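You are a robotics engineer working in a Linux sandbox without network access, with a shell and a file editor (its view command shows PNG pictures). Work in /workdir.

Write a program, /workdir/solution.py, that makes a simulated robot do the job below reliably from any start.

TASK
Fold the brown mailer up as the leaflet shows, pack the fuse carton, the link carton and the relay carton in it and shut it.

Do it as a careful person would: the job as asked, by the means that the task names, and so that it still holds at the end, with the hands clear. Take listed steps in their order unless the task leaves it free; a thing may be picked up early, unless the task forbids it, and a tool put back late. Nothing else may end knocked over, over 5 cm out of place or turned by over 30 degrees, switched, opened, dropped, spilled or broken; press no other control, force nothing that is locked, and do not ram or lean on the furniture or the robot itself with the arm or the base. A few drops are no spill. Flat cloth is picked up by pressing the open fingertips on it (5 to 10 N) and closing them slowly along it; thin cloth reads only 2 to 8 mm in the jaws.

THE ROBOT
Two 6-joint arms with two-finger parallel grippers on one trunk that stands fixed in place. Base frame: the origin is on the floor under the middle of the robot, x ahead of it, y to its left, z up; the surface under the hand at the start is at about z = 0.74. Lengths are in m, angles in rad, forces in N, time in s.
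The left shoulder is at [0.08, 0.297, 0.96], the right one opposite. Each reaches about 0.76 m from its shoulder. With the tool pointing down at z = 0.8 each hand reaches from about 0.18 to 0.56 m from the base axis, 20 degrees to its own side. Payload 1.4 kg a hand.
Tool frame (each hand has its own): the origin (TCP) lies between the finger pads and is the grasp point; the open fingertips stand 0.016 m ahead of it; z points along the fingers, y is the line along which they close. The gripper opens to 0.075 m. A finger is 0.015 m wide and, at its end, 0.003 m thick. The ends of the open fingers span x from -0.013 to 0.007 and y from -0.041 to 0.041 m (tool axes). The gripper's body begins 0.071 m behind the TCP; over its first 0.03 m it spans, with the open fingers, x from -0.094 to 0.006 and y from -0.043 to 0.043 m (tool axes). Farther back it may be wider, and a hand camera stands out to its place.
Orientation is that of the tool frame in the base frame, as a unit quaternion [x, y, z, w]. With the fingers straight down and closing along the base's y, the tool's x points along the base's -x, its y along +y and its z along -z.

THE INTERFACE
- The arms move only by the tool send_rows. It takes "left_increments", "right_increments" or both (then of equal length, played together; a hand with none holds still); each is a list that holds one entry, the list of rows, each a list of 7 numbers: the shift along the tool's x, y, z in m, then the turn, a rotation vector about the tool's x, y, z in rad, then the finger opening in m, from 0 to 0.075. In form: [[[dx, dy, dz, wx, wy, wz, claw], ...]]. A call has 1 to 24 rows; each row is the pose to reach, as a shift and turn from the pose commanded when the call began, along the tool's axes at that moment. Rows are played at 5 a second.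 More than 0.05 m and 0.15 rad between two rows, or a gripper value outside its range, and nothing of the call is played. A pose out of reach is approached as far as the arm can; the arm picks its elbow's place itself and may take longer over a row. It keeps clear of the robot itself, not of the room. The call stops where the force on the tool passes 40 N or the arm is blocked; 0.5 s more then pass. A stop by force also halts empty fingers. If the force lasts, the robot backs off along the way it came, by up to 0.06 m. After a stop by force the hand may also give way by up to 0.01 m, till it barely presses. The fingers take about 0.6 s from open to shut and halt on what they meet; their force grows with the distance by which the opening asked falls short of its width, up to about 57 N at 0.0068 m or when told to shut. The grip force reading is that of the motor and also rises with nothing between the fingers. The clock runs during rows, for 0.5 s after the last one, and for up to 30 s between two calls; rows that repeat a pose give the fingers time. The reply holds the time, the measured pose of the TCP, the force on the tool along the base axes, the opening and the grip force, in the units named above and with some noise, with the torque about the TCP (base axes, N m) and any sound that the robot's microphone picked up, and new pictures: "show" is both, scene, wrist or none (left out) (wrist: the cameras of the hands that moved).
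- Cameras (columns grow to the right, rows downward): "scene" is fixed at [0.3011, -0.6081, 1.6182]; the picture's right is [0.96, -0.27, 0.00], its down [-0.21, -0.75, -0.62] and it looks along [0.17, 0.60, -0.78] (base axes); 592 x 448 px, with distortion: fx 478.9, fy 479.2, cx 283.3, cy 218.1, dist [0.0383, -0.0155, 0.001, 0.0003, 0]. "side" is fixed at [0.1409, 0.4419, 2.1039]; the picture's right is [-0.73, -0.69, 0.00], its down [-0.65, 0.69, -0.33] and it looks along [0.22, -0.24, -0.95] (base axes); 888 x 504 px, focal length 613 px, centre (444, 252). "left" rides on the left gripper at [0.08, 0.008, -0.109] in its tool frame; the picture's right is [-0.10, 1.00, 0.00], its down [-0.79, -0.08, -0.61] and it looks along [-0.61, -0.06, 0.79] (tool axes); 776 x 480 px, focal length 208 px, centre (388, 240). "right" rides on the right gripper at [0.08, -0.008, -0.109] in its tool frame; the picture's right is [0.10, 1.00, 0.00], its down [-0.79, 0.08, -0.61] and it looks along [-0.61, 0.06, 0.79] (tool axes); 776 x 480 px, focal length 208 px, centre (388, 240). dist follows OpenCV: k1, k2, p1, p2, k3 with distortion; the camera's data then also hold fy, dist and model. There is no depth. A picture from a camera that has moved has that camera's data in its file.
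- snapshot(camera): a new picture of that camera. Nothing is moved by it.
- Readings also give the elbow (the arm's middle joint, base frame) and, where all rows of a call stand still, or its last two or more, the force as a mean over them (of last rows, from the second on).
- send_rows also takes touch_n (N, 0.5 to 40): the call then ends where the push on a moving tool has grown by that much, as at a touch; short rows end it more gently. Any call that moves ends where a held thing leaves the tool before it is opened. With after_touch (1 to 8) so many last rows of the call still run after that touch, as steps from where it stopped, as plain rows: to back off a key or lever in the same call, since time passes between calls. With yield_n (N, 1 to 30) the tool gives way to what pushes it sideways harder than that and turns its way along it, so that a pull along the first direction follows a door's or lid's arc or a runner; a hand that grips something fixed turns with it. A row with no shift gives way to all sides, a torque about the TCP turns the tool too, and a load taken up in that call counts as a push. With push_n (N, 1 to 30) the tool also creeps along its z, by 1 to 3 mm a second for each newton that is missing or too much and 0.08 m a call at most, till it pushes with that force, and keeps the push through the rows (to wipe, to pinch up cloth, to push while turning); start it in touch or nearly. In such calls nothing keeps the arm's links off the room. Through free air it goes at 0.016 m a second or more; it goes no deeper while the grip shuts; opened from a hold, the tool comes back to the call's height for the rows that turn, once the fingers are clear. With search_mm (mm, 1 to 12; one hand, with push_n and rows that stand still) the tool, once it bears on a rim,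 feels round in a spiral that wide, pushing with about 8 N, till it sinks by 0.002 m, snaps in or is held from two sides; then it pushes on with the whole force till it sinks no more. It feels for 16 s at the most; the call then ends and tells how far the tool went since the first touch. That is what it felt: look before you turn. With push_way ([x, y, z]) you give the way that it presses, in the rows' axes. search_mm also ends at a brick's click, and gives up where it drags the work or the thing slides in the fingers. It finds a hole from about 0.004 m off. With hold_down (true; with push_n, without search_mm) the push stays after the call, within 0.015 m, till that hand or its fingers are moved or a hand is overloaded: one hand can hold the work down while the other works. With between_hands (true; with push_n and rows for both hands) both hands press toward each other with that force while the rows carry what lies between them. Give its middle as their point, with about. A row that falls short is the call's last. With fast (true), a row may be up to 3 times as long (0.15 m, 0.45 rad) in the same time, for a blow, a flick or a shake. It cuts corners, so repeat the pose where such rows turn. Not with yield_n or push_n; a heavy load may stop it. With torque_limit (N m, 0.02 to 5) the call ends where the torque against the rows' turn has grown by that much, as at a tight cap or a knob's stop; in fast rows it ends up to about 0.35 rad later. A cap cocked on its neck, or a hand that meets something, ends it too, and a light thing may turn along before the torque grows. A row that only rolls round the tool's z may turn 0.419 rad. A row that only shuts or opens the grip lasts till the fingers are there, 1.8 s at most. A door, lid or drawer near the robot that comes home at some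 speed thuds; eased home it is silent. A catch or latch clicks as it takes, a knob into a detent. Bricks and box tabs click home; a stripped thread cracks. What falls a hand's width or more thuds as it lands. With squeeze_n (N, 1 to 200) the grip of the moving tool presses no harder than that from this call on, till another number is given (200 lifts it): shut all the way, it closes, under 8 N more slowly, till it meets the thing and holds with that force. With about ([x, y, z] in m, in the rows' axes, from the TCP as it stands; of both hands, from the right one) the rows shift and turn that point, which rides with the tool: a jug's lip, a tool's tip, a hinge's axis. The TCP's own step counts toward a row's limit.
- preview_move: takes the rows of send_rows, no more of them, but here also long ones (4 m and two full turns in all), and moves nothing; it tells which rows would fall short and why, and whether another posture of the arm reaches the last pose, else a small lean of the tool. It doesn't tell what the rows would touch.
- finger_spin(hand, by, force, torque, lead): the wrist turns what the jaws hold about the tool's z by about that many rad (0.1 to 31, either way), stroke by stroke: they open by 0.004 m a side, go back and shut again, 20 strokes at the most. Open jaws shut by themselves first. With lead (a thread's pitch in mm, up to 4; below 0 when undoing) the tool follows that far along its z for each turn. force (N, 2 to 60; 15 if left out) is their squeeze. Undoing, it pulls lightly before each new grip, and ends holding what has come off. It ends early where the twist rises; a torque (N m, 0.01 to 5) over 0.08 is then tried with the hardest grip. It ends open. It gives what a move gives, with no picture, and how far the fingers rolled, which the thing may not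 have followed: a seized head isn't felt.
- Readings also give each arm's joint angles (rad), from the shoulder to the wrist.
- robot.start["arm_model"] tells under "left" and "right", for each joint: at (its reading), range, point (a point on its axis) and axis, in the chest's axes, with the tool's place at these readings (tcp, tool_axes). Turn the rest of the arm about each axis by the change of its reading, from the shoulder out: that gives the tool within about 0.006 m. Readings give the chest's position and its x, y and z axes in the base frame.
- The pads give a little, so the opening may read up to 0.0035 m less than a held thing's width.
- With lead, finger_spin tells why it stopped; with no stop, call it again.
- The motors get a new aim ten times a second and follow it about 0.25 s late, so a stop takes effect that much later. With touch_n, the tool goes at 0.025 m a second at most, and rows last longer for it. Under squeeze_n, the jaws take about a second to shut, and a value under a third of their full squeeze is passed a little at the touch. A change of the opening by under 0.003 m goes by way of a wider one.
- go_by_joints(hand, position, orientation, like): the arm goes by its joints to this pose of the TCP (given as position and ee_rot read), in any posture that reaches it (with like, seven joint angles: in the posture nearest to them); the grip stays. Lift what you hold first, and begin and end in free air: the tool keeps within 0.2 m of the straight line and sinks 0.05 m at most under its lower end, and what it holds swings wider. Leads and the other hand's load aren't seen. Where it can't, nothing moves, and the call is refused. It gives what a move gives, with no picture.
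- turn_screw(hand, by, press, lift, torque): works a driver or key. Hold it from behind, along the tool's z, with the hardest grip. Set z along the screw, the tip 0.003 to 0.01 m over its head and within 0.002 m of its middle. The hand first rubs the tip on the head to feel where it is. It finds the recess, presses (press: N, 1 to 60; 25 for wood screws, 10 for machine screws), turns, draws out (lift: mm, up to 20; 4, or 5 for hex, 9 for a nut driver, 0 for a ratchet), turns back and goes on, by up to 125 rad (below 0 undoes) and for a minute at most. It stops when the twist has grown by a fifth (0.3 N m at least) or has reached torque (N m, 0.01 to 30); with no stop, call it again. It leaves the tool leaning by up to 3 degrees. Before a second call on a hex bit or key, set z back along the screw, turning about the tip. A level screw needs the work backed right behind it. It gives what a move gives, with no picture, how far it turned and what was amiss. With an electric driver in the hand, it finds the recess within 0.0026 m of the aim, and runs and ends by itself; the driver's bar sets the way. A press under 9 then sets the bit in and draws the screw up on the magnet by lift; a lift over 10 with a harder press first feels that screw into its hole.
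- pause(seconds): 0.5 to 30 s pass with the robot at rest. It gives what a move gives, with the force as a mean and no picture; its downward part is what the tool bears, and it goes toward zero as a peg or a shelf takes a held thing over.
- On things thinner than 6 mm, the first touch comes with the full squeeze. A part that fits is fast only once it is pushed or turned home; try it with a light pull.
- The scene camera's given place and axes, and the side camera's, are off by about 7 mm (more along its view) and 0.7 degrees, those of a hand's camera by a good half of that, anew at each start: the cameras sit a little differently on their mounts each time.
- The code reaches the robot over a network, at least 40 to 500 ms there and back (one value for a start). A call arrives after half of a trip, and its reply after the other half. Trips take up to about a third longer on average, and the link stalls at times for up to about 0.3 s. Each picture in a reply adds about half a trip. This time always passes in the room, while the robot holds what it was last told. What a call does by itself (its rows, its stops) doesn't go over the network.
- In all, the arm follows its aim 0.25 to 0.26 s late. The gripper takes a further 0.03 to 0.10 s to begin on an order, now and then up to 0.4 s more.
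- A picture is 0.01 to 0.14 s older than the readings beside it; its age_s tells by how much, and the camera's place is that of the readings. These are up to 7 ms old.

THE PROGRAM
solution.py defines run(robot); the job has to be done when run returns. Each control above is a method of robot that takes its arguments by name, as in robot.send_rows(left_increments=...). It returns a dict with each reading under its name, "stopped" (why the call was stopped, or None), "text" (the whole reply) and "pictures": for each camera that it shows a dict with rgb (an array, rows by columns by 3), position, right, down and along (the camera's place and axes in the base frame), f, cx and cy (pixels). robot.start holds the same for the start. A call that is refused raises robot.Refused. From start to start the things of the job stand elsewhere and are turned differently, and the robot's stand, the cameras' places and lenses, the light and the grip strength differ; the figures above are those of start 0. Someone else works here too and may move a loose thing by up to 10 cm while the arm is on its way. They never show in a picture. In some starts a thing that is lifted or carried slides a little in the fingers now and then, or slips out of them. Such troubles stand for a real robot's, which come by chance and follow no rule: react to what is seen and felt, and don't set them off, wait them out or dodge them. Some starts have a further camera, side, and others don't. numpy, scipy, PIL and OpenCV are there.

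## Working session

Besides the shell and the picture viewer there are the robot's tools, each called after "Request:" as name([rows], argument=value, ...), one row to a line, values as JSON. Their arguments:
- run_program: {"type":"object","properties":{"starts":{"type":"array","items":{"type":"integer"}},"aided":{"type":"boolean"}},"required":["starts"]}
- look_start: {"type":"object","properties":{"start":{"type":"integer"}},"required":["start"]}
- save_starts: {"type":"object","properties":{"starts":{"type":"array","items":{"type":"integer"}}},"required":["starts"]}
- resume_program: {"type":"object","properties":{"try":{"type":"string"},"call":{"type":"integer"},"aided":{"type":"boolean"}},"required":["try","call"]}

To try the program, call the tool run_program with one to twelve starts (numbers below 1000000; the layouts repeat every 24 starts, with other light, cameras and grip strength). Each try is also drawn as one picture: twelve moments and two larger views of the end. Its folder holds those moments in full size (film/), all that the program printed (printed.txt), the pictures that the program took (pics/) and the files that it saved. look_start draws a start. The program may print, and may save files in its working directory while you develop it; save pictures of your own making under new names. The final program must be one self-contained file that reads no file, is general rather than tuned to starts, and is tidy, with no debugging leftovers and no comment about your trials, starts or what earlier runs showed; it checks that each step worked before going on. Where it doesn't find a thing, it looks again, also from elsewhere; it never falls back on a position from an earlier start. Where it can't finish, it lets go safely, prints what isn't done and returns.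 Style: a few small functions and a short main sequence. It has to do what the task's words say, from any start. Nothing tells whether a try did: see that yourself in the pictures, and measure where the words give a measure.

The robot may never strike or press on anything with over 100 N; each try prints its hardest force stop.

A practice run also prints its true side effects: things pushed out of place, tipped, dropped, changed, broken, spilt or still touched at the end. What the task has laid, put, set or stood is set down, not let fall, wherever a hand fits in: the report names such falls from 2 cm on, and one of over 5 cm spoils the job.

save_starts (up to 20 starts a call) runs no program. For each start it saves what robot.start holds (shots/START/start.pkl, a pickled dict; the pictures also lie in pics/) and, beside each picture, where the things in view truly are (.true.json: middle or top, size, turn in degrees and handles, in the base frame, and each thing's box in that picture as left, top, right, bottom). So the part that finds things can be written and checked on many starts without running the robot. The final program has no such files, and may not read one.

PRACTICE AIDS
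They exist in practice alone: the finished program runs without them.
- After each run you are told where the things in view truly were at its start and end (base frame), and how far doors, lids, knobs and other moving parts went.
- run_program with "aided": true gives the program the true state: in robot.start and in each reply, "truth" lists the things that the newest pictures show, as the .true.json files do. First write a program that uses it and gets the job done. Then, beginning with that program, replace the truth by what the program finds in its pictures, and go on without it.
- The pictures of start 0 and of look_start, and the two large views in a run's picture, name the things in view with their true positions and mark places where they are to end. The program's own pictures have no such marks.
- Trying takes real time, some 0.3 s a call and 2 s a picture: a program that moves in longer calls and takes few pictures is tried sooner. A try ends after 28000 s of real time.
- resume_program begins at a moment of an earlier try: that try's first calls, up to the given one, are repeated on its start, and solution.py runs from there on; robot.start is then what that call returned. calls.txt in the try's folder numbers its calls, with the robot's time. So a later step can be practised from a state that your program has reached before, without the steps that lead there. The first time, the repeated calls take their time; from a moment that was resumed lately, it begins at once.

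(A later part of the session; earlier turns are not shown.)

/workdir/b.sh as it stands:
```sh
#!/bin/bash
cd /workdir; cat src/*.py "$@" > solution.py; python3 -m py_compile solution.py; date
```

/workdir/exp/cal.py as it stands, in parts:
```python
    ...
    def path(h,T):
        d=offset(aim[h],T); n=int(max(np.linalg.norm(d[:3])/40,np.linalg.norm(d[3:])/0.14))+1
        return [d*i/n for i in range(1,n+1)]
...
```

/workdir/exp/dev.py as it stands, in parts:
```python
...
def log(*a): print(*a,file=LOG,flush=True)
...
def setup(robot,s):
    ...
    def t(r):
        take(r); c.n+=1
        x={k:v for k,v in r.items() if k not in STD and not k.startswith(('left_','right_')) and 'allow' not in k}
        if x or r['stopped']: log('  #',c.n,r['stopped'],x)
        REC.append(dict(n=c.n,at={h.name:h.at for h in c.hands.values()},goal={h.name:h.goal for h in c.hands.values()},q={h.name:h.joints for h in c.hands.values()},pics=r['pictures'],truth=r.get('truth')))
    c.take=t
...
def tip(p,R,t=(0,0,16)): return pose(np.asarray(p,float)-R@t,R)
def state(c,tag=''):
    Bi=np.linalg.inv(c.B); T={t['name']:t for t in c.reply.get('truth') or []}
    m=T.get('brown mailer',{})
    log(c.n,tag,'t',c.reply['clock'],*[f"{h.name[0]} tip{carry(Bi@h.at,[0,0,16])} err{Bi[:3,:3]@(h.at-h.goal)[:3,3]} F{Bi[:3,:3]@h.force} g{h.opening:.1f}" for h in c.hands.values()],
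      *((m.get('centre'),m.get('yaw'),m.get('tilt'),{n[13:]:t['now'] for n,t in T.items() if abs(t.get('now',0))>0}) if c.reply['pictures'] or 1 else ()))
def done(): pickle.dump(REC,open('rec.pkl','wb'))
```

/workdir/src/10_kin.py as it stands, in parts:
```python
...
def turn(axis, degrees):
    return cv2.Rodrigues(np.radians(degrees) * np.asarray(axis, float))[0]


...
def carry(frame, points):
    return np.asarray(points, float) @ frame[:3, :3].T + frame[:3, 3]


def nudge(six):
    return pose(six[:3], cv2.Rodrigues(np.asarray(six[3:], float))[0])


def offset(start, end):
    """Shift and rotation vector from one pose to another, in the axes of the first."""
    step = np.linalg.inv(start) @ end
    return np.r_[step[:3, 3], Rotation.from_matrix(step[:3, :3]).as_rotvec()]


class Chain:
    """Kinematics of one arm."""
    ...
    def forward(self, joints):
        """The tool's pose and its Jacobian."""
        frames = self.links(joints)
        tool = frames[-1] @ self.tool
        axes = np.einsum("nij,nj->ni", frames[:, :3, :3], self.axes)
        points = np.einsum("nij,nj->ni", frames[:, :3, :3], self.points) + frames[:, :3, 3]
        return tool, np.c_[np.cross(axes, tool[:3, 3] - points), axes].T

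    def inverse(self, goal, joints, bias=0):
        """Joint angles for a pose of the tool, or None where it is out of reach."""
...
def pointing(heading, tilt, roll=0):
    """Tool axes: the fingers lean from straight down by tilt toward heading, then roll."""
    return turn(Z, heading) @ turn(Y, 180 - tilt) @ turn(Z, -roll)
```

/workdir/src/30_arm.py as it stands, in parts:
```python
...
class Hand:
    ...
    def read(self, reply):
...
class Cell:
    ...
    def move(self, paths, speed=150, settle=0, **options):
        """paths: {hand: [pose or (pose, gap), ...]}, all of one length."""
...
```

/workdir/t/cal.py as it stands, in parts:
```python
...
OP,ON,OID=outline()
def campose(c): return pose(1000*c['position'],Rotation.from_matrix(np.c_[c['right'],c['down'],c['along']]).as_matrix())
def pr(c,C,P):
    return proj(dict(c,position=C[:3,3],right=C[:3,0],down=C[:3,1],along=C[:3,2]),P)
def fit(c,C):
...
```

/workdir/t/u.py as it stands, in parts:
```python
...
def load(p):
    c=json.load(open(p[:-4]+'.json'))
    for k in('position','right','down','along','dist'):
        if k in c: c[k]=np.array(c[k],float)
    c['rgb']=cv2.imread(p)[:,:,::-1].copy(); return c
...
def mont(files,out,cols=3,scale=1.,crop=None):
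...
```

View /workdir/v/a.jpg

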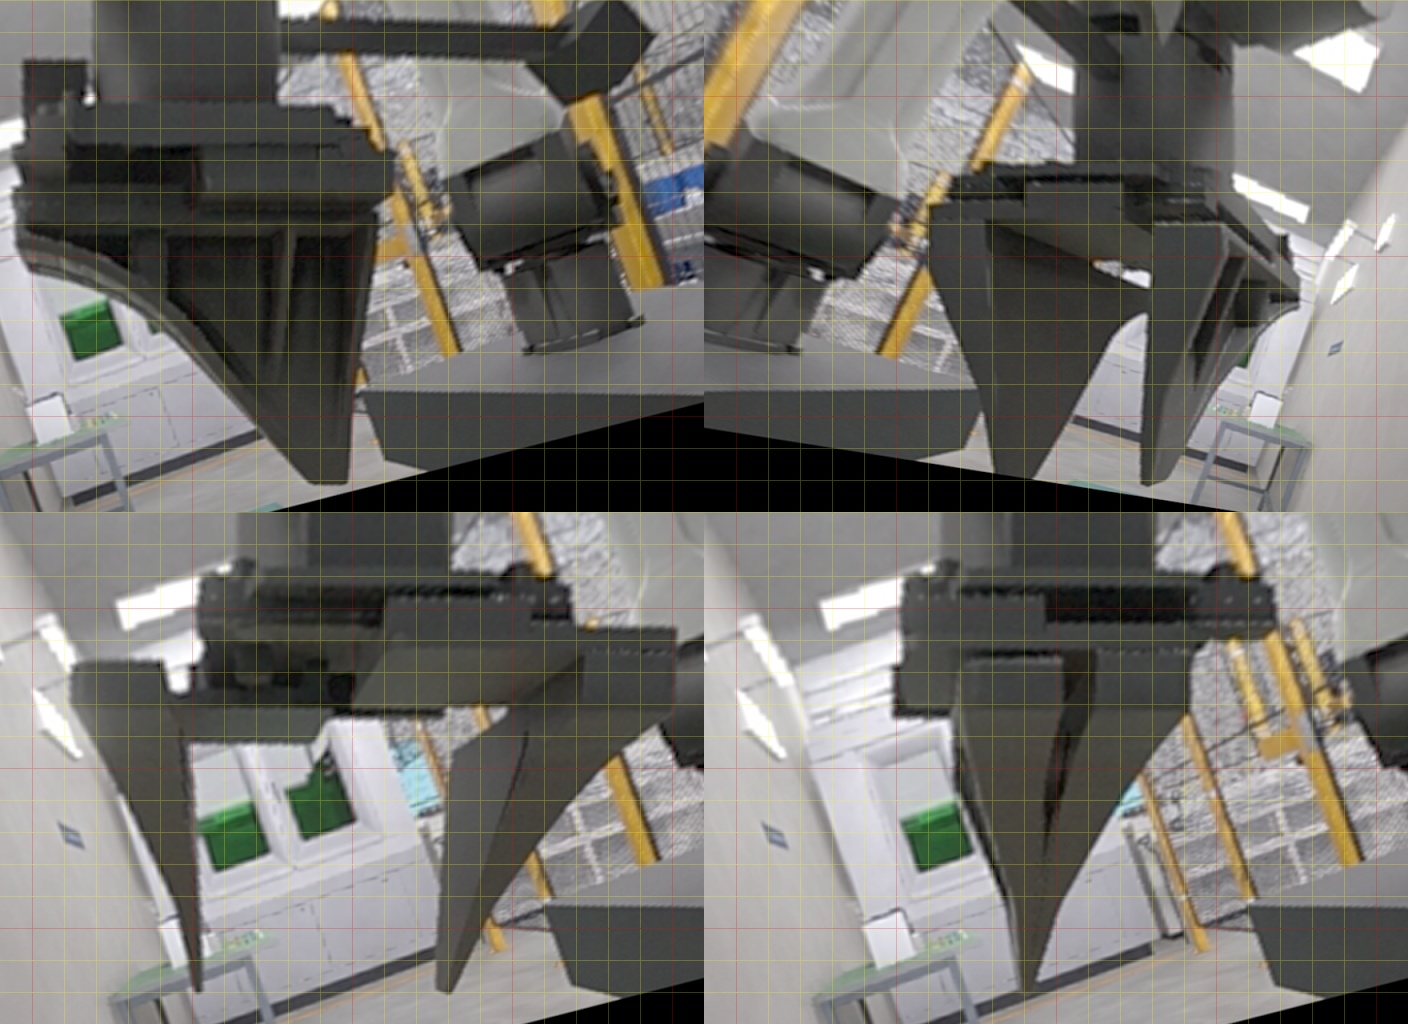

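```bash
cd /workdir
cat > exp/e.py <<'E'

def run(robot):
    c=setup(robot,18); L,R=c.left,c.right; B=c.B
    RL=pointing(20,35); RR=turn(X,10)@pointing(170,30); g=40; t=(6,g/2,16)
    l=lambda z:B@tip([-70,35,z],RL,(6,0,16))
    r=lambda y,z,RR=RR:B@tip([45,y,z],RR,t)
    arc=lambda a,rad:(-59-rad*np.cos(np.radians(a)),1.5+rad*np.sin(np.radians(a)))
    c.move({L:[(l(60),0),l(15)],R:[(r(-130,60),g),r(-130,15)]},settle=2,show='wrist'); state(c)
    for z in(6,3,0,-3):
        c.move({L:[l(z+3)],R:[r(-130,z)]},settle=2); state(c,z)
    for z in(-5,-10,-15):
        c.move({L:[l(z)]},settle=2); state(c,z)
    for y in(-122,-118,-113):
        c.move({R:[r(y,-2)]},speed=20,settle=2); state(c,y)
    a0=0
    for a in(10,25,50):
        c.move({R:[r(*arc(b,54)) for b in np.linspace(a0,a,4)[1:]]},speed=30,settle=2,show='wrist'); state(c,a); a0=a
    c.move({R:[r(*arc(70,45)),r(*arc(90,45))]},speed=30,settle=2,show='both'); state(c,90)
    c.move({R:[r(-100,70),r(-130,80)]},speed=60,settle=2,show='both'); state(c,'rel')
    for s in(3,10,30):
        robot.pause(seconds=s); c.move({R:[R.goal]},show='wrist'); state(c,'wait')
    done()
E
./b.sh exp/dev.py exp/e.py
```

```text
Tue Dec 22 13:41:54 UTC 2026
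```

Request:
run_program(starts=[18], aided=true)

```text
start 18: the program ran to its end; ended at 81 s after 22 calls; force stops 0; side effects: mailer is still touched; picture: runs/007_start18/film.png
truly, at the start (base frame, m): brown mailer middle [0.409, -0.043, 0.741], turned -93.0 degrees; fuse carton middle [0.433, 0.261, 0.754], turned -68.0 degrees; brown mailer inside top [0.413, -0.043, 0.743], turned -93.0 degrees; link carton middle [0.328, -0.363, 0.752], turned -79.0 degrees; relay carton middle [0.325, 0.262, 0.755], turned -172.0 degrees; brown mailer right front ear middle [0.313, -0.165, 0.741], turned to -0.0 degrees (shut 90.0, open 0.0); brown mailer front wall middle [0.319, -0.038, 0.741], turned to 0.0 degrees (shut 90.0, open 0.0); brown mailer right outer wall middle [0.402, -0.178, 0.741], turned to -0.0 degrees (shut 90.0, open 0.0); brown mailer right wall top middle [0.4, -0.213, 0.741], turned to 0.0 degrees (shut 90.0, open 0.0); brown mailer right inner wall middle [0.398, -0.247, 0.741], turned to 0.0 degrees (shut 90.0, open 0.0); brown mailer right back ear middle [0.491, -0.174, 0.741], turned to 0.0 degrees (shut 90.0, open 0.0); brown mailer back wall middle [0.499, -0.048, 0.741], turned to -0.0 degrees (shut 90.0, open 0.0); brown mailer left front ear middle [0.326, 0.087, 0.741], turned to -0.0 degrees (shut 90.0, open 0.0); brown mailer left outer wall middle [0.416, 0.092, 0.741], turned to -0.0 degrees (shut 90.0, open 0.0); brown mailer left wall top middle [0.418, 0.126, 0.741], turned to 0.0 degrees (shut 90.0, open 0.0); brown mailer left back ear middle [0.504, 0.078, 0.741], turned to 0.0 degrees (shut 90.0, open 0.0)
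truly, at the end (base frame, m): brown mailer middle [0.412, -0.048, 0.741], turned -93.0 degrees; fuse carton middle [0.433, 0.261, 0.754], turned -68.0 degrees; brown mailer inside top [0.416, -0.048, 0.743], turned -93.0 degrees; link carton middle [0.328, -0.363, 0.752], turned -79.0 degrees; relay carton middle [0.325, 0.262, 0.755], turned -172.0 degrees; brown mailer left outer wall middle [0.419, 0.087, 0.742], turned to 0.1 degrees (shut 90.0, open 0.0); brown mailer left back ear middle [0.508, 0.073, 0.742], turned to 0.0 degrees (shut 90.0, open 0.0); brown mailer left wall top middle [0.421, 0.122, 0.742], turned to -0.0 degrees (shut 90.0, open 0.0); brown mailer back wall middle [0.502, -0.053, 0.741], turned to 0.0 degrees (shut 90.0, open 0.0); brown mailer left front ear middle [0.329, 0.083, 0.742], turned to 0.0 degrees (shut 90.0, open 0.0); brown mailer front wall middle [0.321, -0.043, 0.742], turned to 0.1 degrees (shut 90.0, open 0.0); brown mailer left inner wall middle [0.423, 0.156, 0.742], turned to -0.0 degrees (shut 90.0, open 0.0); brown mailer right front ear middle [0.316, -0.169, 0.742], turned to -0.0 degrees (shut 90.0, open 0.0); brown mailer left lid wing middle [0.598, 0.057, 0.742], turned to 0.0 degrees (shut 90.0, open 0.0); brown mailer lid middle [0.591, -0.058, 0.742], turned to -0.0 degrees (shut 90.0, open 0.0); brown mailer right outer wall middle [0.404, -0.183, 0.742], turned to 0.0 degrees (shut 90.0, open 0.0)
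truly, parts that move: brown mailer right front ear turns from 90 (shut) to 0 (open) degrees: -0 at the start, -0 to -0 on the way, -0 at the end; brown mailer front wall turns from 90 (shut) to 0 (open) degrees: 0 at the start, 0 to 0.1 on the way, 0.1 at the end; brown mailer right outer wall turns from 90 (shut) to 0 (open) degrees: -0 at the start, -0 to -0 on the way, 0 at the end; brown mailer right wall top turns from 90 (shut) to 0 (open) degrees: 0 at the start, 0 to 0 on the way, -0 at the end; brown mailer right inner wall turns from 90 (shut) to 0 (open) degrees: 0 at the start, 0 to 0 on the way, 0 at the end; brown mailer right back ear turns from 90 (shut) to 0 (open) degrees: 0 at the start, 0 to 0 on the way, 0 at the end; brown mailer back wall turns from 90 (shut) to 0 (open) degrees: -0 at the start, -0 to -0 on the way, 0 at the end; brown mailer left front ear turns from 90 (shut) to 0 (open) degrees: -0 at the start, -0 to -0 on the way, 0 at the end
```

```bash
cd /workdir; cat $(ls -d runs/* | tail -1)/log.txt
```

```text
1  t 5.1 l tip[-66.2  35.3  18.3] err[-0.8 -1.5 -0.2] F[-0.6 -0.7  1.3] g0.0 r tip[  44.2 -109.7   21.7] err[0.8 0.5 0.2] F[ 0.2 -0.4  2.2] g39.7 [0.409, -0.043, 0.741] -93.0 0 {}
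2 6 t 6.8 l tip[-65.7  35.8  12.3] err[-0.4 -0.9 -0.2] F[ 0.1 -0.3  1.1] g0.0 r tip[  43.8 -110.2   11.6] err[ 0.4  0.  -0.9] F[-0.8  0.4  1.1] g39.7 [0.409, -0.043, 0.741] -93.0 0 {}
3 3 t 8.2 l tip[-66.3  36.1   9.9] err[-0.9 -0.6  0.4] F[ 0.3 -0.3  0.5] g0.0 r tip[  43.8 -110.2    8.9] err[ 0.4  0.1 -0.6] F[-0.3 -0.4  1.6] g39.7 [0.409, -0.043, 0.741] -93.0 0 {}
4 0 t 9.5 l tip[-66.4  35.7   6.2] err[-1.  -1.  -0.2] F[-0.8  0.2  0.9] g0.0 r tip[  43.4 -110.9    6.2] err[-0.  -0.6 -0.3] F[1.6 0.7 1.7] g39.7 [0.409, -0.043, 0.741] -93.0 0 {}
5 -3 t 10.9 l tip[-66.   35.4   4.1] err[-0.6 -1.3  0.6] F[-0.6 -0.9  4. ] g0.0 r tip[  43.9 -110.6    4.4] err[ 0.5 -0.3  0.9] F[ 6.  -4.1 18.3] g39.7 [0.409, -0.043, 0.741] -93.0 0 {}
6 -5 t 12.3 l tip[-65.6  34.9   2.8] err[-0.2 -1.7  4.3] F[-3.3 -3.5 12.6] g0.0 r tip[  43.9 -110.6    4.3] err[ 0.5 -0.3  0.8] F[ 5.4 -4.  17.3] g39.7 [0.409, -0.044, 0.741] -93.0 0 {}
7 -10 t 13.7 l tip[-65.5  35.2   1.6] err[-0.3 -1.4  8.1] F[-8.6 -8.3 23.5] g0.0 r tip[  43.9 -110.5    4.3] err[ 0.5 -0.2  0.8] F[ 5.6 -3.8 16.1] g39.7 [0.409, -0.044, 0.741] -93.0 0 {'front wall': 0.1}
8 -15 t 15.1 l tip[-65.7  34.   -0.6] err[-0.5 -2.4 10.9] F[-11.5  -9.6  30.2] g0.0 r tip[  43.9 -110.5    4.3] err[ 0.5 -0.2  0.8] F[ 6.  -4.  15.9] g39.8 [0.409, -0.044, 0.741] -93.0 0 {'front wall': 0.1}
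9 -122 t 16.8 l tip[-65.5  34.1  -0.5] err[-0.3 -2.3 11. ] F[-10.7  -9.6  30.1] g0.0 r tip[  44.9 -108.8    4.2] err[ 1.5 -6.2 -0.2] F[ 5.1 -5.4 13.3] g40.0 [0.409, -0.044, 0.741] -93.0 0 {'front wall': 0.1}
10 -118 t 18.2 l tip[-65.4  34.2  -0.4] err[-0.2 -2.2 11.1] F[-11.4  -8.1  29. ] g0.0 r tip[  45.  -108.1    3.5] err[ 1.7 -9.2 -0.9] F[ 5.1 -6.2 15.8] g40.0 [0.409, -0.044, 0.741] -93.0 0 {'front wall': 0.1}
11 -113 t 19.8 l tip[-65.4  34.4  -0.3] err[-0.2 -2.  11.2] F[-10.1  -8.8  29.5] g0.0 r tip[  44.8 -107.9    2.6] err[  1.5 -13.7  -1.7] F[ 7.9 -9.  25.6] g40.0 [0.409, -0.044, 0.741] -93.0 0 {'front wall': 0.1}
12 10 t 21.8 l tip[-65.2  34.5  -0.4] err[-0.  -1.9 11.1] F[-10.6  -8.5  29.1] g0.0 r tip[ 42.5 -94.1  17. ] err[-0.9 -1.5 -0.4] F[-1.2  1.1 -1.5] g40.1 [0.41, -0.044, 0.741] -93.0 0 {'front wall': 0.1}
13 25 t 23.7 l tip[-65.1  34.6  -0.3] err[ 0.  -1.8 11.1] F[-9.6 -8.  28.9] g0.0 r tip[ 43.3 -89.1  29.6] err[-0.1 -0.9 -1.2] F[-0.5 -1.3 -1.3] g40.1 [0.41, -0.045, 0.741] -93.0 0 {'front wall': 0.1}
14 50 t 26.2 l tip[-65.   34.7  -0.2] err[ 0.1 -1.7 11.2] F[-10.4  -8.1  29.8] g0.0 r tip[ 43.6 -73.8  48.8] err[ 0.2  0.1 -0.5] F[ 0.2 -1.2 -0.5] g40.1 [0.41, -0.045, 0.741] -93.0 0 {'front wall': 0.1}
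15 90 t 28.9 l tip[-64.8  34.9  -0.1] err[ 0.3 -1.5 11.3] F[-10.   -7.8  29.5] g0.0 r tip[ 42.6 -38.9  53.1] err[-0.7  0.3  0. ] F[ 0.6 -2.   0. ] g40.1 [0.41, -0.045, 0.741] -93.0 0 {'front wall': 0.1}
16 rel t 31.8 l tip[-64.5  35.3  -0. ] err[ 0.6 -1.2 11.4] F[-9.7 -7.1 29.7] g0.0 r tip[  41.9 -110.4   87.9] err[-1.4 -0.2  1.3] F[0.6 1.5 0.1] g40.1 [0.41, -0.045, 0.741] -93.0 0 {'front wall': 0.1}
17 wait t 36.8 l tip[-64.2  35.6   0.1] err[ 0.9 -0.9 11.5] F[-9.7 -7.7 28.4] g0.0 r tip[  42.  -110.6   87.8] err[-1.2 -0.4  1.2] F[-0.4  1.2  0.5] g40.1 [0.41, -0.045, 0.741] -93.0 0 {'front wall': 0.1}
18 wait t 48.7 l tip[-63.3  36.2   0.5] err[ 1.8 -0.3 11.9] F[-10.9  -7.9  29.5] g0.0 r tip[  42.1 -110.7   87.6] err[-1.1 -0.5  1. ] F[0.3 0.6 0.2] g40.1 [0.411, -0.046, 0.741] -93.0 0 {'front wall': 0.1}
19 wait t 80.6 l tip[-61.8  37.6   1. ] err[ 3.2  1.  12.4] F[-8.6 -7.2 28. ] g0.0 r tip[  42.1 -110.8   87.5] err[-1.1 -0.6  0.9] F[-0.   0.6 -0.4] g40.1 [0.412, -0.048, 0.741] -93.0 0 {'left outer wall': 0.1, 'front wall': 0.1}
```

```bash
cd /workdir; python3 - <<'E'
s=open('exp/dev.py').read()
s=s.replace("q={h.name:h.joints","aim={h.name:h.aim for h in c.hands.values()},r={k:v for k,v in r.items() if k!='pictures'},q={h.name:h.joints")
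s=s.replace("carry(Bi@h.at,[0,0,16])} err{Bi[:3,:3]@(h.at-h.goal)[:3,3]}","carry(Bi@h.at,h.t)} err{carry(Bi@h.at,h.t)-carry(Bi@h.goal,h.t)}")
s=s.replace("def state(c,tag=''):","Hand.t=(0,0,16)\ndef state(c,tag='',*hs):").replace("""{h.opening:.1f}" for h in c.hands.values()""","""{h.opening:.1f}" for h in hs or c.hands.values()""").replace(",0))>0}",",0))>0.6}")
s+='''
def tq(c,h):
    J=h.chain.forward(h.joints)[1]; tau=J.T@np.r_[h.force/1000,c.reply[h.name+'_moment']]
    log('      dq mrad',1000*(h.joints-h.aim),'tau*10',10*tau)
'''
open('exp/dev.py','w').write(s)
E
cat > exp/e.py <<'E'

def run(robot):
    c=setup(robot,18); L,R=c.left,c.right; B=c.B
    RL=pointing(20,35); RR=turn(X,5)@pointing(175,25); g=60; R.t=t=(6,g/2,16); L.t=(6,0,16)
    l=lambda z:B@tip([-70,35,z],RL,L.t)
    r=lambda y,z,RR=RR:B@tip([45,y,z],RR,t)
    arc=lambda a,rad:(-59-rad*np.cos(np.radians(a)),1.5+rad*np.sin(np.radians(a)))
    c.move({L:[(l(60),0),l(15)],R:[(r(-127,60),g),r(-127,10)]},settle=2); state(c); tq(c,R)
    c.move({R:[r(-127,-5)]},speed=10,touch_n=3); state(c,'touch',R); tq(c,R)
    z=carry(np.linalg.inv(B)@R.at,t)[2]
    c.move({R:[R.goal]},settle=2); state(c,'stay',R); tq(c,R)
    c.move({R:[r(-127,10)]},settle=2); state(c,'up',R); tq(c,R)
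    c.move({L:[l(-6)]},settle=2); state(c,'',L); tq(c,L)
    for dz in(2,1,0,-1):
        c.move({R:[r(-127,z+dz)]},speed=20,settle=2); state(c,dz,R); tq(c,R)
        if R.force[2]>4: break
    z+=dz
    for y in(-122,-118,-113):
        c.move({R:[r(y,z)]},speed=20,settle=2); state(c,y,R); tq(c,R)
    a0=0
    for a in(10,25,50):
        c.move({R:[r(*arc(b,54)) for b in np.linspace(a0,a,4)[1:]]},speed=30,settle=2,show='wrist'); state(c,a,R); a0=a; tq(c,R)
    c.move({R:[r(*arc(70,45)),r(*arc(90,45))]},speed=30,settle=2,show='both'); state(c,90,R); tq(c,R)
    c.move({R:[r(-100,70),r(-130,80)]},speed=60,settle=2,show='both'); state(c,'rel',R)
    for s in(3,10,30):
        robot.pause(seconds=s); c.move({R:[R.goal]},show='wrist'); state(c,'wait',L)
    done()
E
./b.sh exp/dev.py exp/e.py
```

```text
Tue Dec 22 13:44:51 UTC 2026
```

Request:
run_program(starts=[18], aided=true)

```text
start 18: the program ran to its end; ended at 83 s after 23 calls; force stops 0; side effects: mailer is still touched; picture: runs/008_start18/film.png
truly, at the start (base frame, m): brown mailer middle [0.409, -0.043, 0.741], turned -93.0 degrees; fuse carton middle [0.433, 0.261, 0.754], turned -68.0 degrees; brown mailer inside top [0.413, -0.043, 0.743], turned -93.0 degrees; link carton middle [0.328, -0.363, 0.752], turned -79.0 degrees; relay carton middle [0.325, 0.262, 0.755], turned -172.0 degrees; brown mailer right front ear middle [0.313, -0.165, 0.741], turned to -0.0 degrees (shut 90.0, open 0.0); brown mailer front wall middle [0.319, -0.038, 0.741], turned to 0.0 degrees (shut 90.0, open 0.0); brown mailer right outer wall middle [0.402, -0.178, 0.741], turned to -0.0 degrees (shut 90.0, open 0.0); brown mailer right wall top middle [0.4, -0.213, 0.741], turned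 to 0.0 degrees (shut 90.0, open 0.0); brown mailer right inner wall middle [0.398, -0.247, 0.741], turned to 0.0 degrees (shut 90.0, open 0.0); brown mailer right back ear middle [0.491, -0.174, 0.741], turned to 0.0 degrees (shut 90.0, open 0.0); brown mailer back wall middle [0.499, -0.048, 0.741], turned to -0.0 degrees (shut 90.0, open 0.0); brown mailer left front ear middle [0.326, 0.087, 0.741], turned to -0.0 degrees (shut 90.0, open 0.0); brown mailer left outer wall middle [0.416, 0.092, 0.741], turned to -0.0 degrees (shut 90.0, open 0.0); brown mailer left wall top middle [0.418, 0.126, 0.741], turned to 0.0 degrees (shut 90.0, open 0.0); brown mailer left back ear middle [0.504, 0.078, 0.741], turned to 0.0 degrees (shut 90.0, open 0.0)
truly, at the end (base frame, m): brown mailer middle [0.41, -0.045, 0.741], turned -93.0 degrees; fuse carton middle [0.433, 0.261, 0.754], turned -68.0 degrees; brown mailer inside top [0.414, -0.045, 0.743], turned -93.0 degrees; link carton middle [0.328, -0.363, 0.752], turned -79.0 degrees; relay carton middle [0.325, 0.262, 0.755], turned -172.0 degrees; brown mailer left outer wall middle [0.417, 0.09, 0.742], turned to 0.0 degrees (shut 90.0, open 0.0); brown mailer left back ear middle [0.506, 0.076, 0.742], turned to 0.0 degrees (shut 90.0, open 0.0); brown mailer left wall top middle [0.419, 0.125, 0.742], turned to -0.0 degrees (shut 90.0, open 0.0); brown mailer back wall middle [0.5, -0.05, 0.741], turned to 0.0 degrees (shut 90.0, open 0.0); brown mailer front wall middle [0.32, -0.04, 0.742], turned to 0.0 degrees (shut 90.0, open 0.0); brown mailer left front ear middle [0.328, 0.086, 0.742], turned to 0.0 degrees (shut 90.0, open 0.0); brown mailer right front ear middle [0.314, -0.166, 0.742], turned to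 -0.0 degrees (shut 90.0, open 0.0); brown mailer left inner wall middle [0.421, 0.159, 0.742], turned to -0.0 degrees (shut 90.0, open 0.0); brown mailer left lid wing middle [0.596, 0.061, 0.741], turned to 0.0 degrees (shut 90.0, open 0.0); brown mailer right outer wall middle [0.403, -0.18, 0.741], turned to 0.0 degrees (shut 90.0, open 0.0); brown mailer lid middle [0.589, -0.055, 0.742], turned to -0.0 degrees (shut 90.0, open 0.0)
truly, parts that move: brown mailer right front ear turns from 90 (shut) to 0 (open) degrees: -0 at the start, -0 to -0 on the way, -0 at the end; brown mailer front wall turns from 90 (shut) to 0 (open) degrees: 0 at the start, 0 to 0 on the way, 0 at the end; brown mailer right outer wall turns from 90 (shut) to 0 (open) degrees: -0 at the start, -0 to -0 on the way, 0 at the end; brown mailer right wall top turns from 90 (shut) to 0 (open) degrees: 0 at the start, 0 to 0 on the way, -0 at the end; brown mailer right inner wall turns from 90 (shut) to 0 (open) degrees: 0 at the start, 0 to 0 on the way, 0 at the end; brown mailer right back ear turns from 90 (shut) to 0 (open) degrees: 0 at the start, 0 to 0 on the way, 0 at the end; brown mailer back wall turns from 90 (shut) to 0 (open) degrees: -0 at the start, -0 to -0 on the way, 0 at the end; brown mailer left front ear turns from 90 (shut) to 0 (open) degrees: -0 at the start, -0 to -0 on the way, 0 at the end
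```

```bash
cd /workdir; cat $(ls -d runs/* | tail -1)/log.txt
```

```text
1  t 5.1 l tip[-70.3  33.6  14.3] err[-0.3 -1.4 -0.7] F[-1.  -1.4  1.1] g0.0 r tip[  45.5 -126.     9.6] err[ 0.5  1.  -0.4] F[ 0.3 -0.5  2. ] g60.4 [0.409, -0.043, 0.741] -93.0 0 {}
      dq mrad [-1.3  4.2 -5.7  5.2  3.9  1.2] tau*10 [ 0.2 -4.4 -1.1  0.8  0.2  0.2]
  # 2 stopped in row 8 (right hand): the force on the tool changed by as much as was asked; the commanded pose now lies on the row's line, as far along as the tool got {'stopped in row 8 (right hand)': "the force on the tool changed by as much as was asked; the commanded pose now lies on the row's line, as far along as the tool got"}
2 touch t 7.6 r tip[  44.4 -126.6   -1.5] err[0. 0. 0.] F[-0.1  0.1  1.8] g60.4 [0.409, -0.043, 0.741] -93.0 0 {}
      dq mrad [0. 0. 0. 0. 0. 0.] tau*10 [ 0.  -4.9 -3.3 -0.5 -0.6  0.2]
3 stay t 8.9 r tip[  44.4 -126.6   -1.5] err[0. 0. 0.] F[-0.2  0.4  2.1] g60.4 [0.409, -0.043, 0.741] -93.0 0 {}
      dq mrad [0. 0. 0. 0. 0. 0.] tau*10 [-0.2 -6.7 -5.5 -1.6 -0.1 -0.3]
4 up t 10.3 r tip[  44.9 -127.2    9.4] err[-0.1 -0.2 -0.6] F[-0.5 -0.5 -2.1] g60.4 [0.409, -0.043, 0.741] -93.0 0 {}
      dq mrad [ 1.7  2.5 -0.7 -0.5  2.5  1.9] tau*10 [ 2.2  6.3  4.5  1.2 -0.6  0.2]
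5  t 11.7 l tip[-69.9  32.8  -0.6] err[ 0.1 -2.2  5.4] F[-4.9 -5.5 14.2] g0.0 [0.409, -0.044, 0.741] -93.0 0 {}
      dq mrad [ -1.4 -17.1   6.4  11.3  -8.2   7.4] tau*10 [ -5.2 -46.5  -7.    7.8  -3.5   1.4]
6 2 t 13.5 r tip[  45.2 -127.2    1.4] err[ 0.2 -0.2  0.9] F[ 1.4 -0.5  1.3] g60.4 [0.409, -0.044, 0.741] -93.0 0 {}
      dq mrad [ 0.9 -3.3 -1.2  6.   2.2  1.1] tau*10 [-1.8 -0.7  3.9  3.1  0.9 -0. ]
7 1 t 14.9 r tip[  45.4 -127.1    0.9] err[ 0.4 -0.1  1.3] F[-0.4 -1.5  1.2] g60.4 [0.409, -0.044, 0.741] -93.0 0 {}
      dq mrad [ 1.4 -4.4 -3.6 11.5  4.7  2.3] tau*10 [ 4.3 -1.8  1.5  1.5 -2.4  0.7]
8 0 t 16.2 r tip[  45.6 -126.9   -0.6] err[0.6 0.1 0.8] F[-0.8 -0.2  1.7] g60.4 [0.409, -0.044, 0.741] -93.0 0 {}
      dq mrad [ 0.7 -2.7 -3.1  9.5  4.5  1.6] tau*10 [ 2.1 -5.5 -4.6 -1.4 -1.5  0.4]
9 -1 t 17.6 r tip[  45.5 -126.9   -1.5] err[0.5 0.1 1. ] F[-0.2 -0.7  2.8] g60.4 [0.409, -0.044, 0.741] -93.0 0 {}
      dq mrad [-5.2 -5.5  5.  -2.8 -8.  -3.9] tau*10 [ 2.4 -6.4 -2.4  0.7 -1.9  0.2]
10 -122 t 19.2 r tip[  46.  -126.3   -1.6] err[ 1.  -4.3  0.8] F[ 2.4 -3.1  6.7] g60.5 [0.409, -0.044, 0.741] -93.0 0 {}
      dq mrad [ -2.7  -7.5   9.3   4.5 -15.8   1.3] tau*10 [  1.7 -10.8   5.7   7.2  -2.8   1.5]
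11 -118 t 20.6 r tip[  45.9 -125.9   -1.8] err[ 0.9 -7.9  0.6] F[ 2.5 -3.9  8.4] g60.8 [0.409, -0.044, 0.741] -93.0 0 {}
      dq mrad [ -0.6  -7.9  11.5  10.2 -23.9   6.3] tau*10 [  3.5 -14.4   5.7   8.3  -4.3   1.6]
12 -113 t 22.2 r tip[  46.  -123.    -1.7] err[  1.  -10.    0.8] F[ 2.2 -4.   5.3] g60.8 [0.409, -0.044, 0.741] -93.0 0 {}
      dq mrad [  0.4  -7.4   9.   20.2 -28.1   9.6] tau*10 [ 3.6 -5.7 10.9  9.3 -3.4  2.1]
13 10 t 24.1 r tip[  45.2 -113.9   10.5] err[ 0.1 -1.8 -0.4] F[-0.2  0.5 -1. ] g60.6 [0.409, -0.044, 0.741] -93.0 0 {}
      dq mrad [ -2.9  -1.8   8.2  -7.4 -11.8  -3.1] tau*10 [-0.4  1.6 -0.6 -1.2  0.1 -0.3]
14 25 t 26.1 r tip[  45.  -108.9   23.9] err[ 0.  -1.  -0.4] F[-0.3 -0.8 -1.1] g60.6 [0.409, -0.044, 0.741] -93.0 0 {}
      dq mrad [-1.3  0.3  2.8 -2.  -6.9 -4.2] tau*10 [ 2.4  4.6  4.7  2.  -1.3  0.6]
15 50 t 28.6 r tip[ 46.1 -94.9  42.3] err[ 1.1 -1.2 -0.5] F[ 0.7 -0.3 -1.8] g60.6 [0.409, -0.044, 0.741] -93.0 0 {}
      dq mrad [ 0.6 -4.5  9.6 -6.6  1.5 -0.8] tau*10 [-1.9  6.3  6.4  1.9  1.5  0.4]
16 90 t 31.3 r tip[ 45.3 -59.6  46.8] err[ 0.3 -0.6  0.3] F[ 0.7 -1.9  0.7] g60.6 [0.409, -0.044, 0.741] -93.0 0 {}
      dq mrad [ 3.9 -5.8  7.3 -5.6  7.5  1.3] tau*10 [ 1.9  0.7  6.1  4.4 -0.5  0.8]
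17 rel t 34.2 r tip[  44.4 -129.    79.8] err[-0.6  1.  -0.2] F[ 0.5  0.7 -0.7] g60.6 [0.409, -0.044, 0.741] -93.0 0 {}
18 wait t 39.2 l tip[-69.4  33.2  -0.5] err[ 0.6 -1.8  5.5] F[-4.4 -3.6 13.8] g0.0 [0.409, -0.044, 0.741] -93.0 0 {}
19 wait t 51.1 l tip[-69.3  33.4  -0.8] err[ 0.7 -1.6  5.2] F[-3.3 -3.1 12.7] g0.0 [0.41, -0.044, 0.741] -93.0 0 {}
20 wait t 82.9 l tip[-68.6  34.   -0.7] err[ 1.4 -1.   5.3] F[-4.  -2.6 12.3] g0.0 [0.41, -0.045, 0.741] -93.0 0 {}
```

```bash
cd /workdir; cat > t/show.py <<'E'
import sys,glob,os; sys.path.insert(0,'/workdir/t')
from u import *
# show.py run pattern cols scale [x0 y0 x1 y1]
d=sorted(glob.glob('/workdir/runs/*'+('' if sys.argv[1]=='-' else sys.argv[1])))[-1]
fs=[f for p in sys.argv[2].split(',') for f in sorted(glob.glob(f'{d}/pics/{p}.png'))]
print(d,len(fs))
if os.path.exists('/workdir/v/a.jpg'): os.remove('/workdir/v/a.jpg')
mont(fs,'/workdir/v/a.jpg',int(sys.argv[3]),float(sys.argv[4]),[int(a) for a in sys.argv[5:9]])
E
ls runs/008_start18/pics/*.png; python3 t/show.py - '001_right,004_scene' 2 1
```

```text
runs/008_start18/pics/000_left.png
runs/008_start18/pics/000_right.png
runs/008_start18/pics/000_scene.png
runs/008_start18/pics/000_side.png
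runs/008_start18/pics/017_right.png
runs/008_start18/pics/018_right.png
runs/008_start18/pics/019_right.png
runs/008_start18/pics/021_right.png
runs/008_start18/pics/021_scene.png
runs/008_start18/pics/022_right.png
runs/008_start18/pics/022_scene.png
runs/008_start18/pics/024_right.png
runs/008_start18/pics/028_right.png
runs/008_start18/pics/031_right.png
/workdir/runs/008_start18 0Traceback (most recent call last):
  File "/workdir/t/show.py", line 8, in <module>
    mont(fs,'/workdir/v/a.jpg',int(sys.argv[3]),float(sys.argv[4]),[int(a) for a in sys.argv[5:9]])
    ~~~~^^^^^^^^^^^^^^^^^^^^^^^^^^^^^^^^^^^^^^^^^^^^^^^^^^^^^^^^^^^^^^^^^^^^^^^^^^^^^^^^^^^^^^^^^^^
  File "/workdir/t/u.py", line 26, in mont
    H=max(i.shape[0] for i in ims);W=max(i.shape[1] for i in ims)
ValueError: max() iterable argument is empty
```

View /workdir/v/a.jpg

```text
The path /workdir/v/a.jpg does not exist. Please provide a valid path.
```

```bash
cd /workdir; python3 t/show.py - '017_right,021_scene' 2 1
```

```text
/workdir/runs/008_start18 2
```

View /workdir/v/a.jpg

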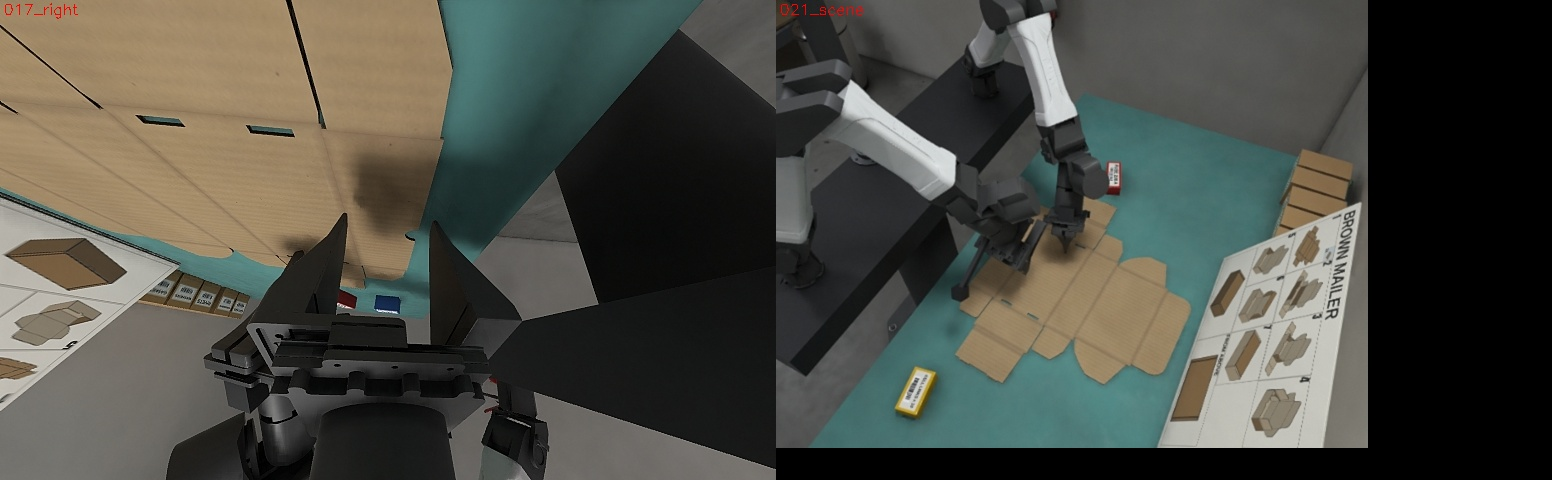

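```bash
cd /workdir; cat > t/ov.py <<'E'
from cal import *
np.set_printoptions(precision=1,suppress=True,linewidth=200)
CAL=pickle.load(open('/workdir/t/CAL.pkl','rb')); R=pickle.load(open('/workdir/runs/008_start18/rec.pkl','rb'))
M0=pickle.load(open('/workdir/t/cal.pkl','rb'))[18]['obs'][-1]['M']; M=M0@nudge(CAL[18,'right'][6:]); print(M0,CAL[18,'right'][6:9])
r=R[12]; c=r['pics']['right']; C=np.linalg.inv(CAL[18])@r['at']['right']@M
f=fit(c,C); print(offset(C,f['C'])*[1,1,1,57,57,57],f['mad'])
im=cv2.resize(c['rgb'][:,:,::-1],None,fx=4,fy=4,interpolation=cv2.INTER_CUBIC)
for p in pr(c,C,OP): cv2.circle(im,tuple((p*4+1.5).clip(-1e4,1e4).astype(int)),2,(0,0,255),-1)
for p in pr(c,M,[[x,y,z] for x in(-6,6) for y in(-30.3,30.3) for z in(16,0,-20)]): cv2.circle(im,tuple((p*4+1.5).astype(int)),2,(0,255,0),-1)
cv2.imwrite('/workdir/v/a.jpg',im[500:1200,1100:2100])
E
cd t; python3 ov.py
```

```text
[[   0.1   -0.8   -0.6   81.1]
 [   1.     0.1    0.1   -8. ]
 [  -0.    -0.6    0.8 -109.3]
 [   0.     0.     0.     1. ]] [-2.3  0.3 -3.9]
[13.   4.2  1.4  0.1 -0.1 -0.3] 0.09853975233639331
```

View /workdir/v/a.jpg

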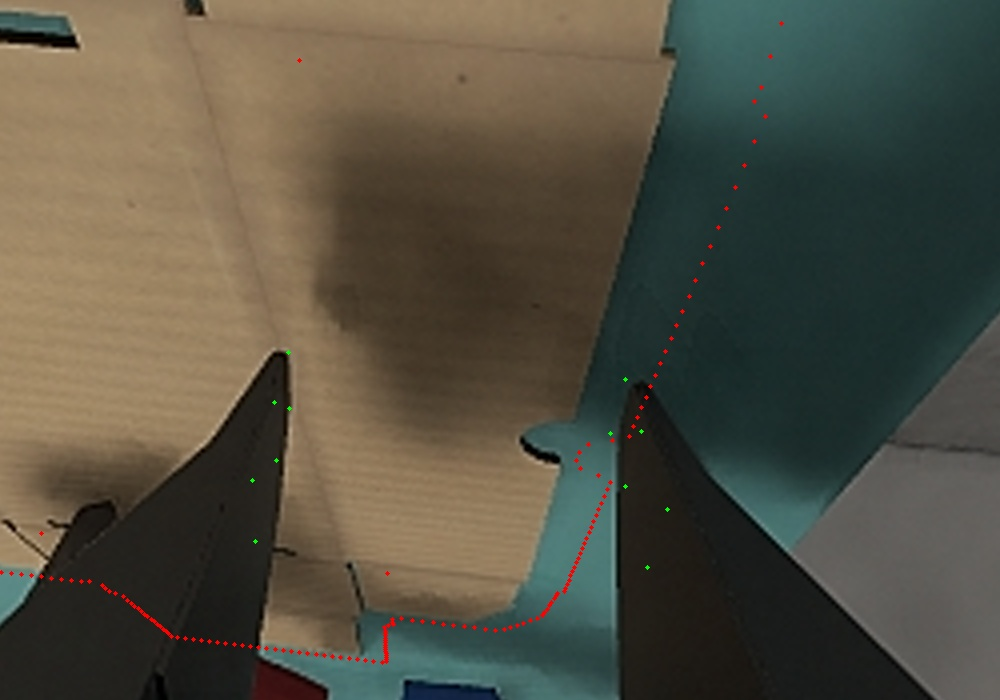

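```bash
cd /workdir; cat > t/ov2.py <<'E'
from cal import *
np.set_printoptions(precision=1,suppress=True,linewidth=200)
CAL=pickle.load(open('/workdir/t/CAL.pkl','rb')); D=pickle.load(open('/workdir/t/cal.pkl','rb'))[18]; B=CAL[18]
print(np.degrees(CAL[18,'right'][:6]))
M=D['obs'][-1]['M']@nudge(CAL[18,'right'][6:])
ch=Chain(D['L'][0]['arm_model']['right'],np.array([0,0,.96]))
for o in D['obs']:
    if o['h']=='right':
        q=ch.inverse(o['T'],ch.home); C=np.linalg.inv(B)@ch.forward(q+CAL[18,'right'][:6])[0]@M; print(np.degrees(q),o['C'][:3,3]-C[:3,3])
for run in('007','008'):
  for r in pickle.load(open(f'/workdir/runs/{run}_start18/rec.pkl','rb')):
    if 'right' in r['pics']:
        c=r['pics']['right']; C=np.linalg.inv(B)@r['at']['right']@M; f=fit(c,C)
        print(run,r['n'],np.degrees(r['q']['right']),f['C'][:3,3]-C[:3,3],offset(C,f['C'])[3:]*57,round(f['mad'],2),offset(ch.forward(r['q']['right'])[0]@D['obs'][-1]['M'],campose(c))[:3])
E
cd t; python3 ov2.py
```

```text
[ 0.1 -0.4  0.3 -3.2  0.5 -1.4]
[49.1 52.7 49.1 57.8 81.6 27.8] [ -1.4 -13.1  -2.2]
[24.8 48.4 84.4 34.4 50.1 19.2] [ -1.2 -12.2  -0.1]
[ 39.3  32.3 115.4 -19.8 119.1  35.3] [  0.6 -12.2   1.6]
[ 18.2  47.9  57.2  54.5  56.5 -53. ] [ -2.5 -14.4   0.3]
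[ 49.2  45.6  79.5  30.4 100.5   8.2] [ -1.8 -12.3  -1. ]
[ 28.3  18.7 108.3  38.4  64.8 -38.3] [  0.2 -12.7  -0.3]
[ 59.4  29.8  99.7   8.5  97.1 -11.8] [ -1.9 -14.   -1.8]
[ 56.6   5.4 136.9  11.4 119.3 -78.9] [ -2.2 -14.6  -2.1]
[ 44.5  18.  132.8 -10.6 105.2  72.6] [  0.8 -11.4   0.2]
[ 44.5   5.5 144.4   0.4  93.2 -91.7] [ -2.3 -13.5   0.3]
[ 42.6  15.8 130.4  -0.1 105.5  44.7] [ -0.4 -12.4   0.6]
[ 11.6  10.6 125.5  16.6  64.9  63.4] [  0.6 -12.    0.1]
[ 50.6  40.1  88.4  33.7 125.4  89.8] [  1.2 -12.5  -0.2]
[ 36.7  10.7 144.8 -25.   96.6  90.1] [  1.7 -13.1  -0.5]
[  6.2  39.9 102.4   2.6  44.5   0.3] [ -2.3 -13.4   1.6]
[ 33.8  11.2 146.5 -26.3  87.1  75.9] [  1.1 -12.    0.2]
[ 34.6  35.4 112.   -8.6  62.9 -91.2] [ -0.2 -13.6   0.9]
[ 51.6  45.7  81.4  14.3 124.4  72.5] [  1.6 -11.8  -0.8]
[ 46.4  26.7  98.1  27.6  96.  -13.9] [ -2.4 -12.5  -0.2]
[ 21.5  21.4 122.4 -10.3  61.6 -33.2] [ -2.8 -13.1   2.3]
[  9.1  37.4 102.6  56.   59.1  56.4] [ -0.6 -11.8  -1.6]
[ 32.3  21.9 101.2  47.1 118.6  69.3] [  0.9 -11.8   0.2]
007 1 [ 40.9  15.1 147.2 -10.3  78.6 -34. ] [ -1.9 -12.3   1.3] [ 0.  -0.2 -0.3] 0.12 [1.1 1.1 1.1]
007 12 [ 38.6  18.3 144.1  -9.9  76.9 -36. ] [ -3.1 -13.7   1.1] [-0.1 -0.1 -0.4] 0.12 [0.8 0.7 0.6]
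007 13 [ 38.   15.8 142.7  -5.8  77.  -36.7] [ -3.2 -13.8   0.7] [-0.1 -0.1 -0.3] 0.12 [1.1 0.7 1.2]
007 14 [ 36.2  13.6 138.7   0.7  76.4 -38.4] [ -1.6 -14.    0.5] [-0.2 -0.1 -0.3] 0.14 [1.3 1.  0.9]
007 15 [ 32.2  17.6 131.7   4.1  74.3 -41.6] [ -2.6 -14.4   0.7] [-0.2 -0.1 -0.3] 0.14 [0.9 1.1 1. ]
007 16 [ 41.2   0.8 142.    8.8  78.4 -34. ] [ -1.4 -13.7   1.1] [-0.1 -0.2 -0.3] 0.12 [1.  1.2 1.1]
007 17 [ 41.2   0.8 142.    8.7  78.4 -34. ] [ -2.9 -14.1   1. ] [ 0.  -0.2 -0.3] 0.12 [1.  1.2 1.1]
007 18 [ 41.2   0.8 141.9   8.9  78.4 -34.1] [ -2.2 -14.6   0.8] [-0.2 -0.2 -0.3] 0.13 [1.3 1.  1.1]
007 19 [ 41.2   0.8 142.    8.9  78.4 -34. ] [ -3.8 -15.7   1. ] [-0.1 -0.2 -0.3] 0.12 [1.2 1.1 1. ]
008 13 [ 36.7  22.5 133.1   6.   74.4 -42.2] [ -3.  -13.3   1.6] [ 0.1 -0.1 -0.3] 0.1 [1. 1. 1.]
008 14 [ 36.3  20.6 131.2  10.   74.5 -42.7] [ -2.9 -13.4   1.1] [ 0.  -0.2 -0.3] 0.08 [1.2 0.7 1. ]
008 15 [ 34.8  19.2 127.4  15.5  74.4 -44.1] [ -3.2 -13.3   0.9] [ 0.  -0.1 -0.3] 0.1 [0.8 1.  1. ]
008 16 [ 31.5  23.6 119.3  20.   73.5 -47.4] [ -3.5 -13.9   0.9] [-0.1 -0.2 -0.3] 0.09 [1.  0.8 0.7]
008 17 [ 38.8   8.5 130.6  21.7  75.3 -40.4] [ -2.4 -13.    1.3] [ 0.1 -0.3 -0.2] 0.1 [1.  1.3 0.8]
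008 18 [ 38.8   8.5 130.6  21.7  75.3 -40.5] [ -2.6 -13.3   1.4] [ 0.1 -0.4 -0.2] 0.08 [1.2 1.3 0.7]
008 19 [ 38.8   8.5 130.6  21.7  75.3 -40.5] [ -2.8 -13.4   1.4] [ 0.1 -0.3 -0.2] 0.09 [1.2 1.4 0.8]
008 20 [ 38.8   8.5 130.6  21.7  75.3 -40.4] [ -3.7 -13.8   1.5] [ 0.1 -0.2 -0.3] 0.09 [1.  1.3 0.8]
```

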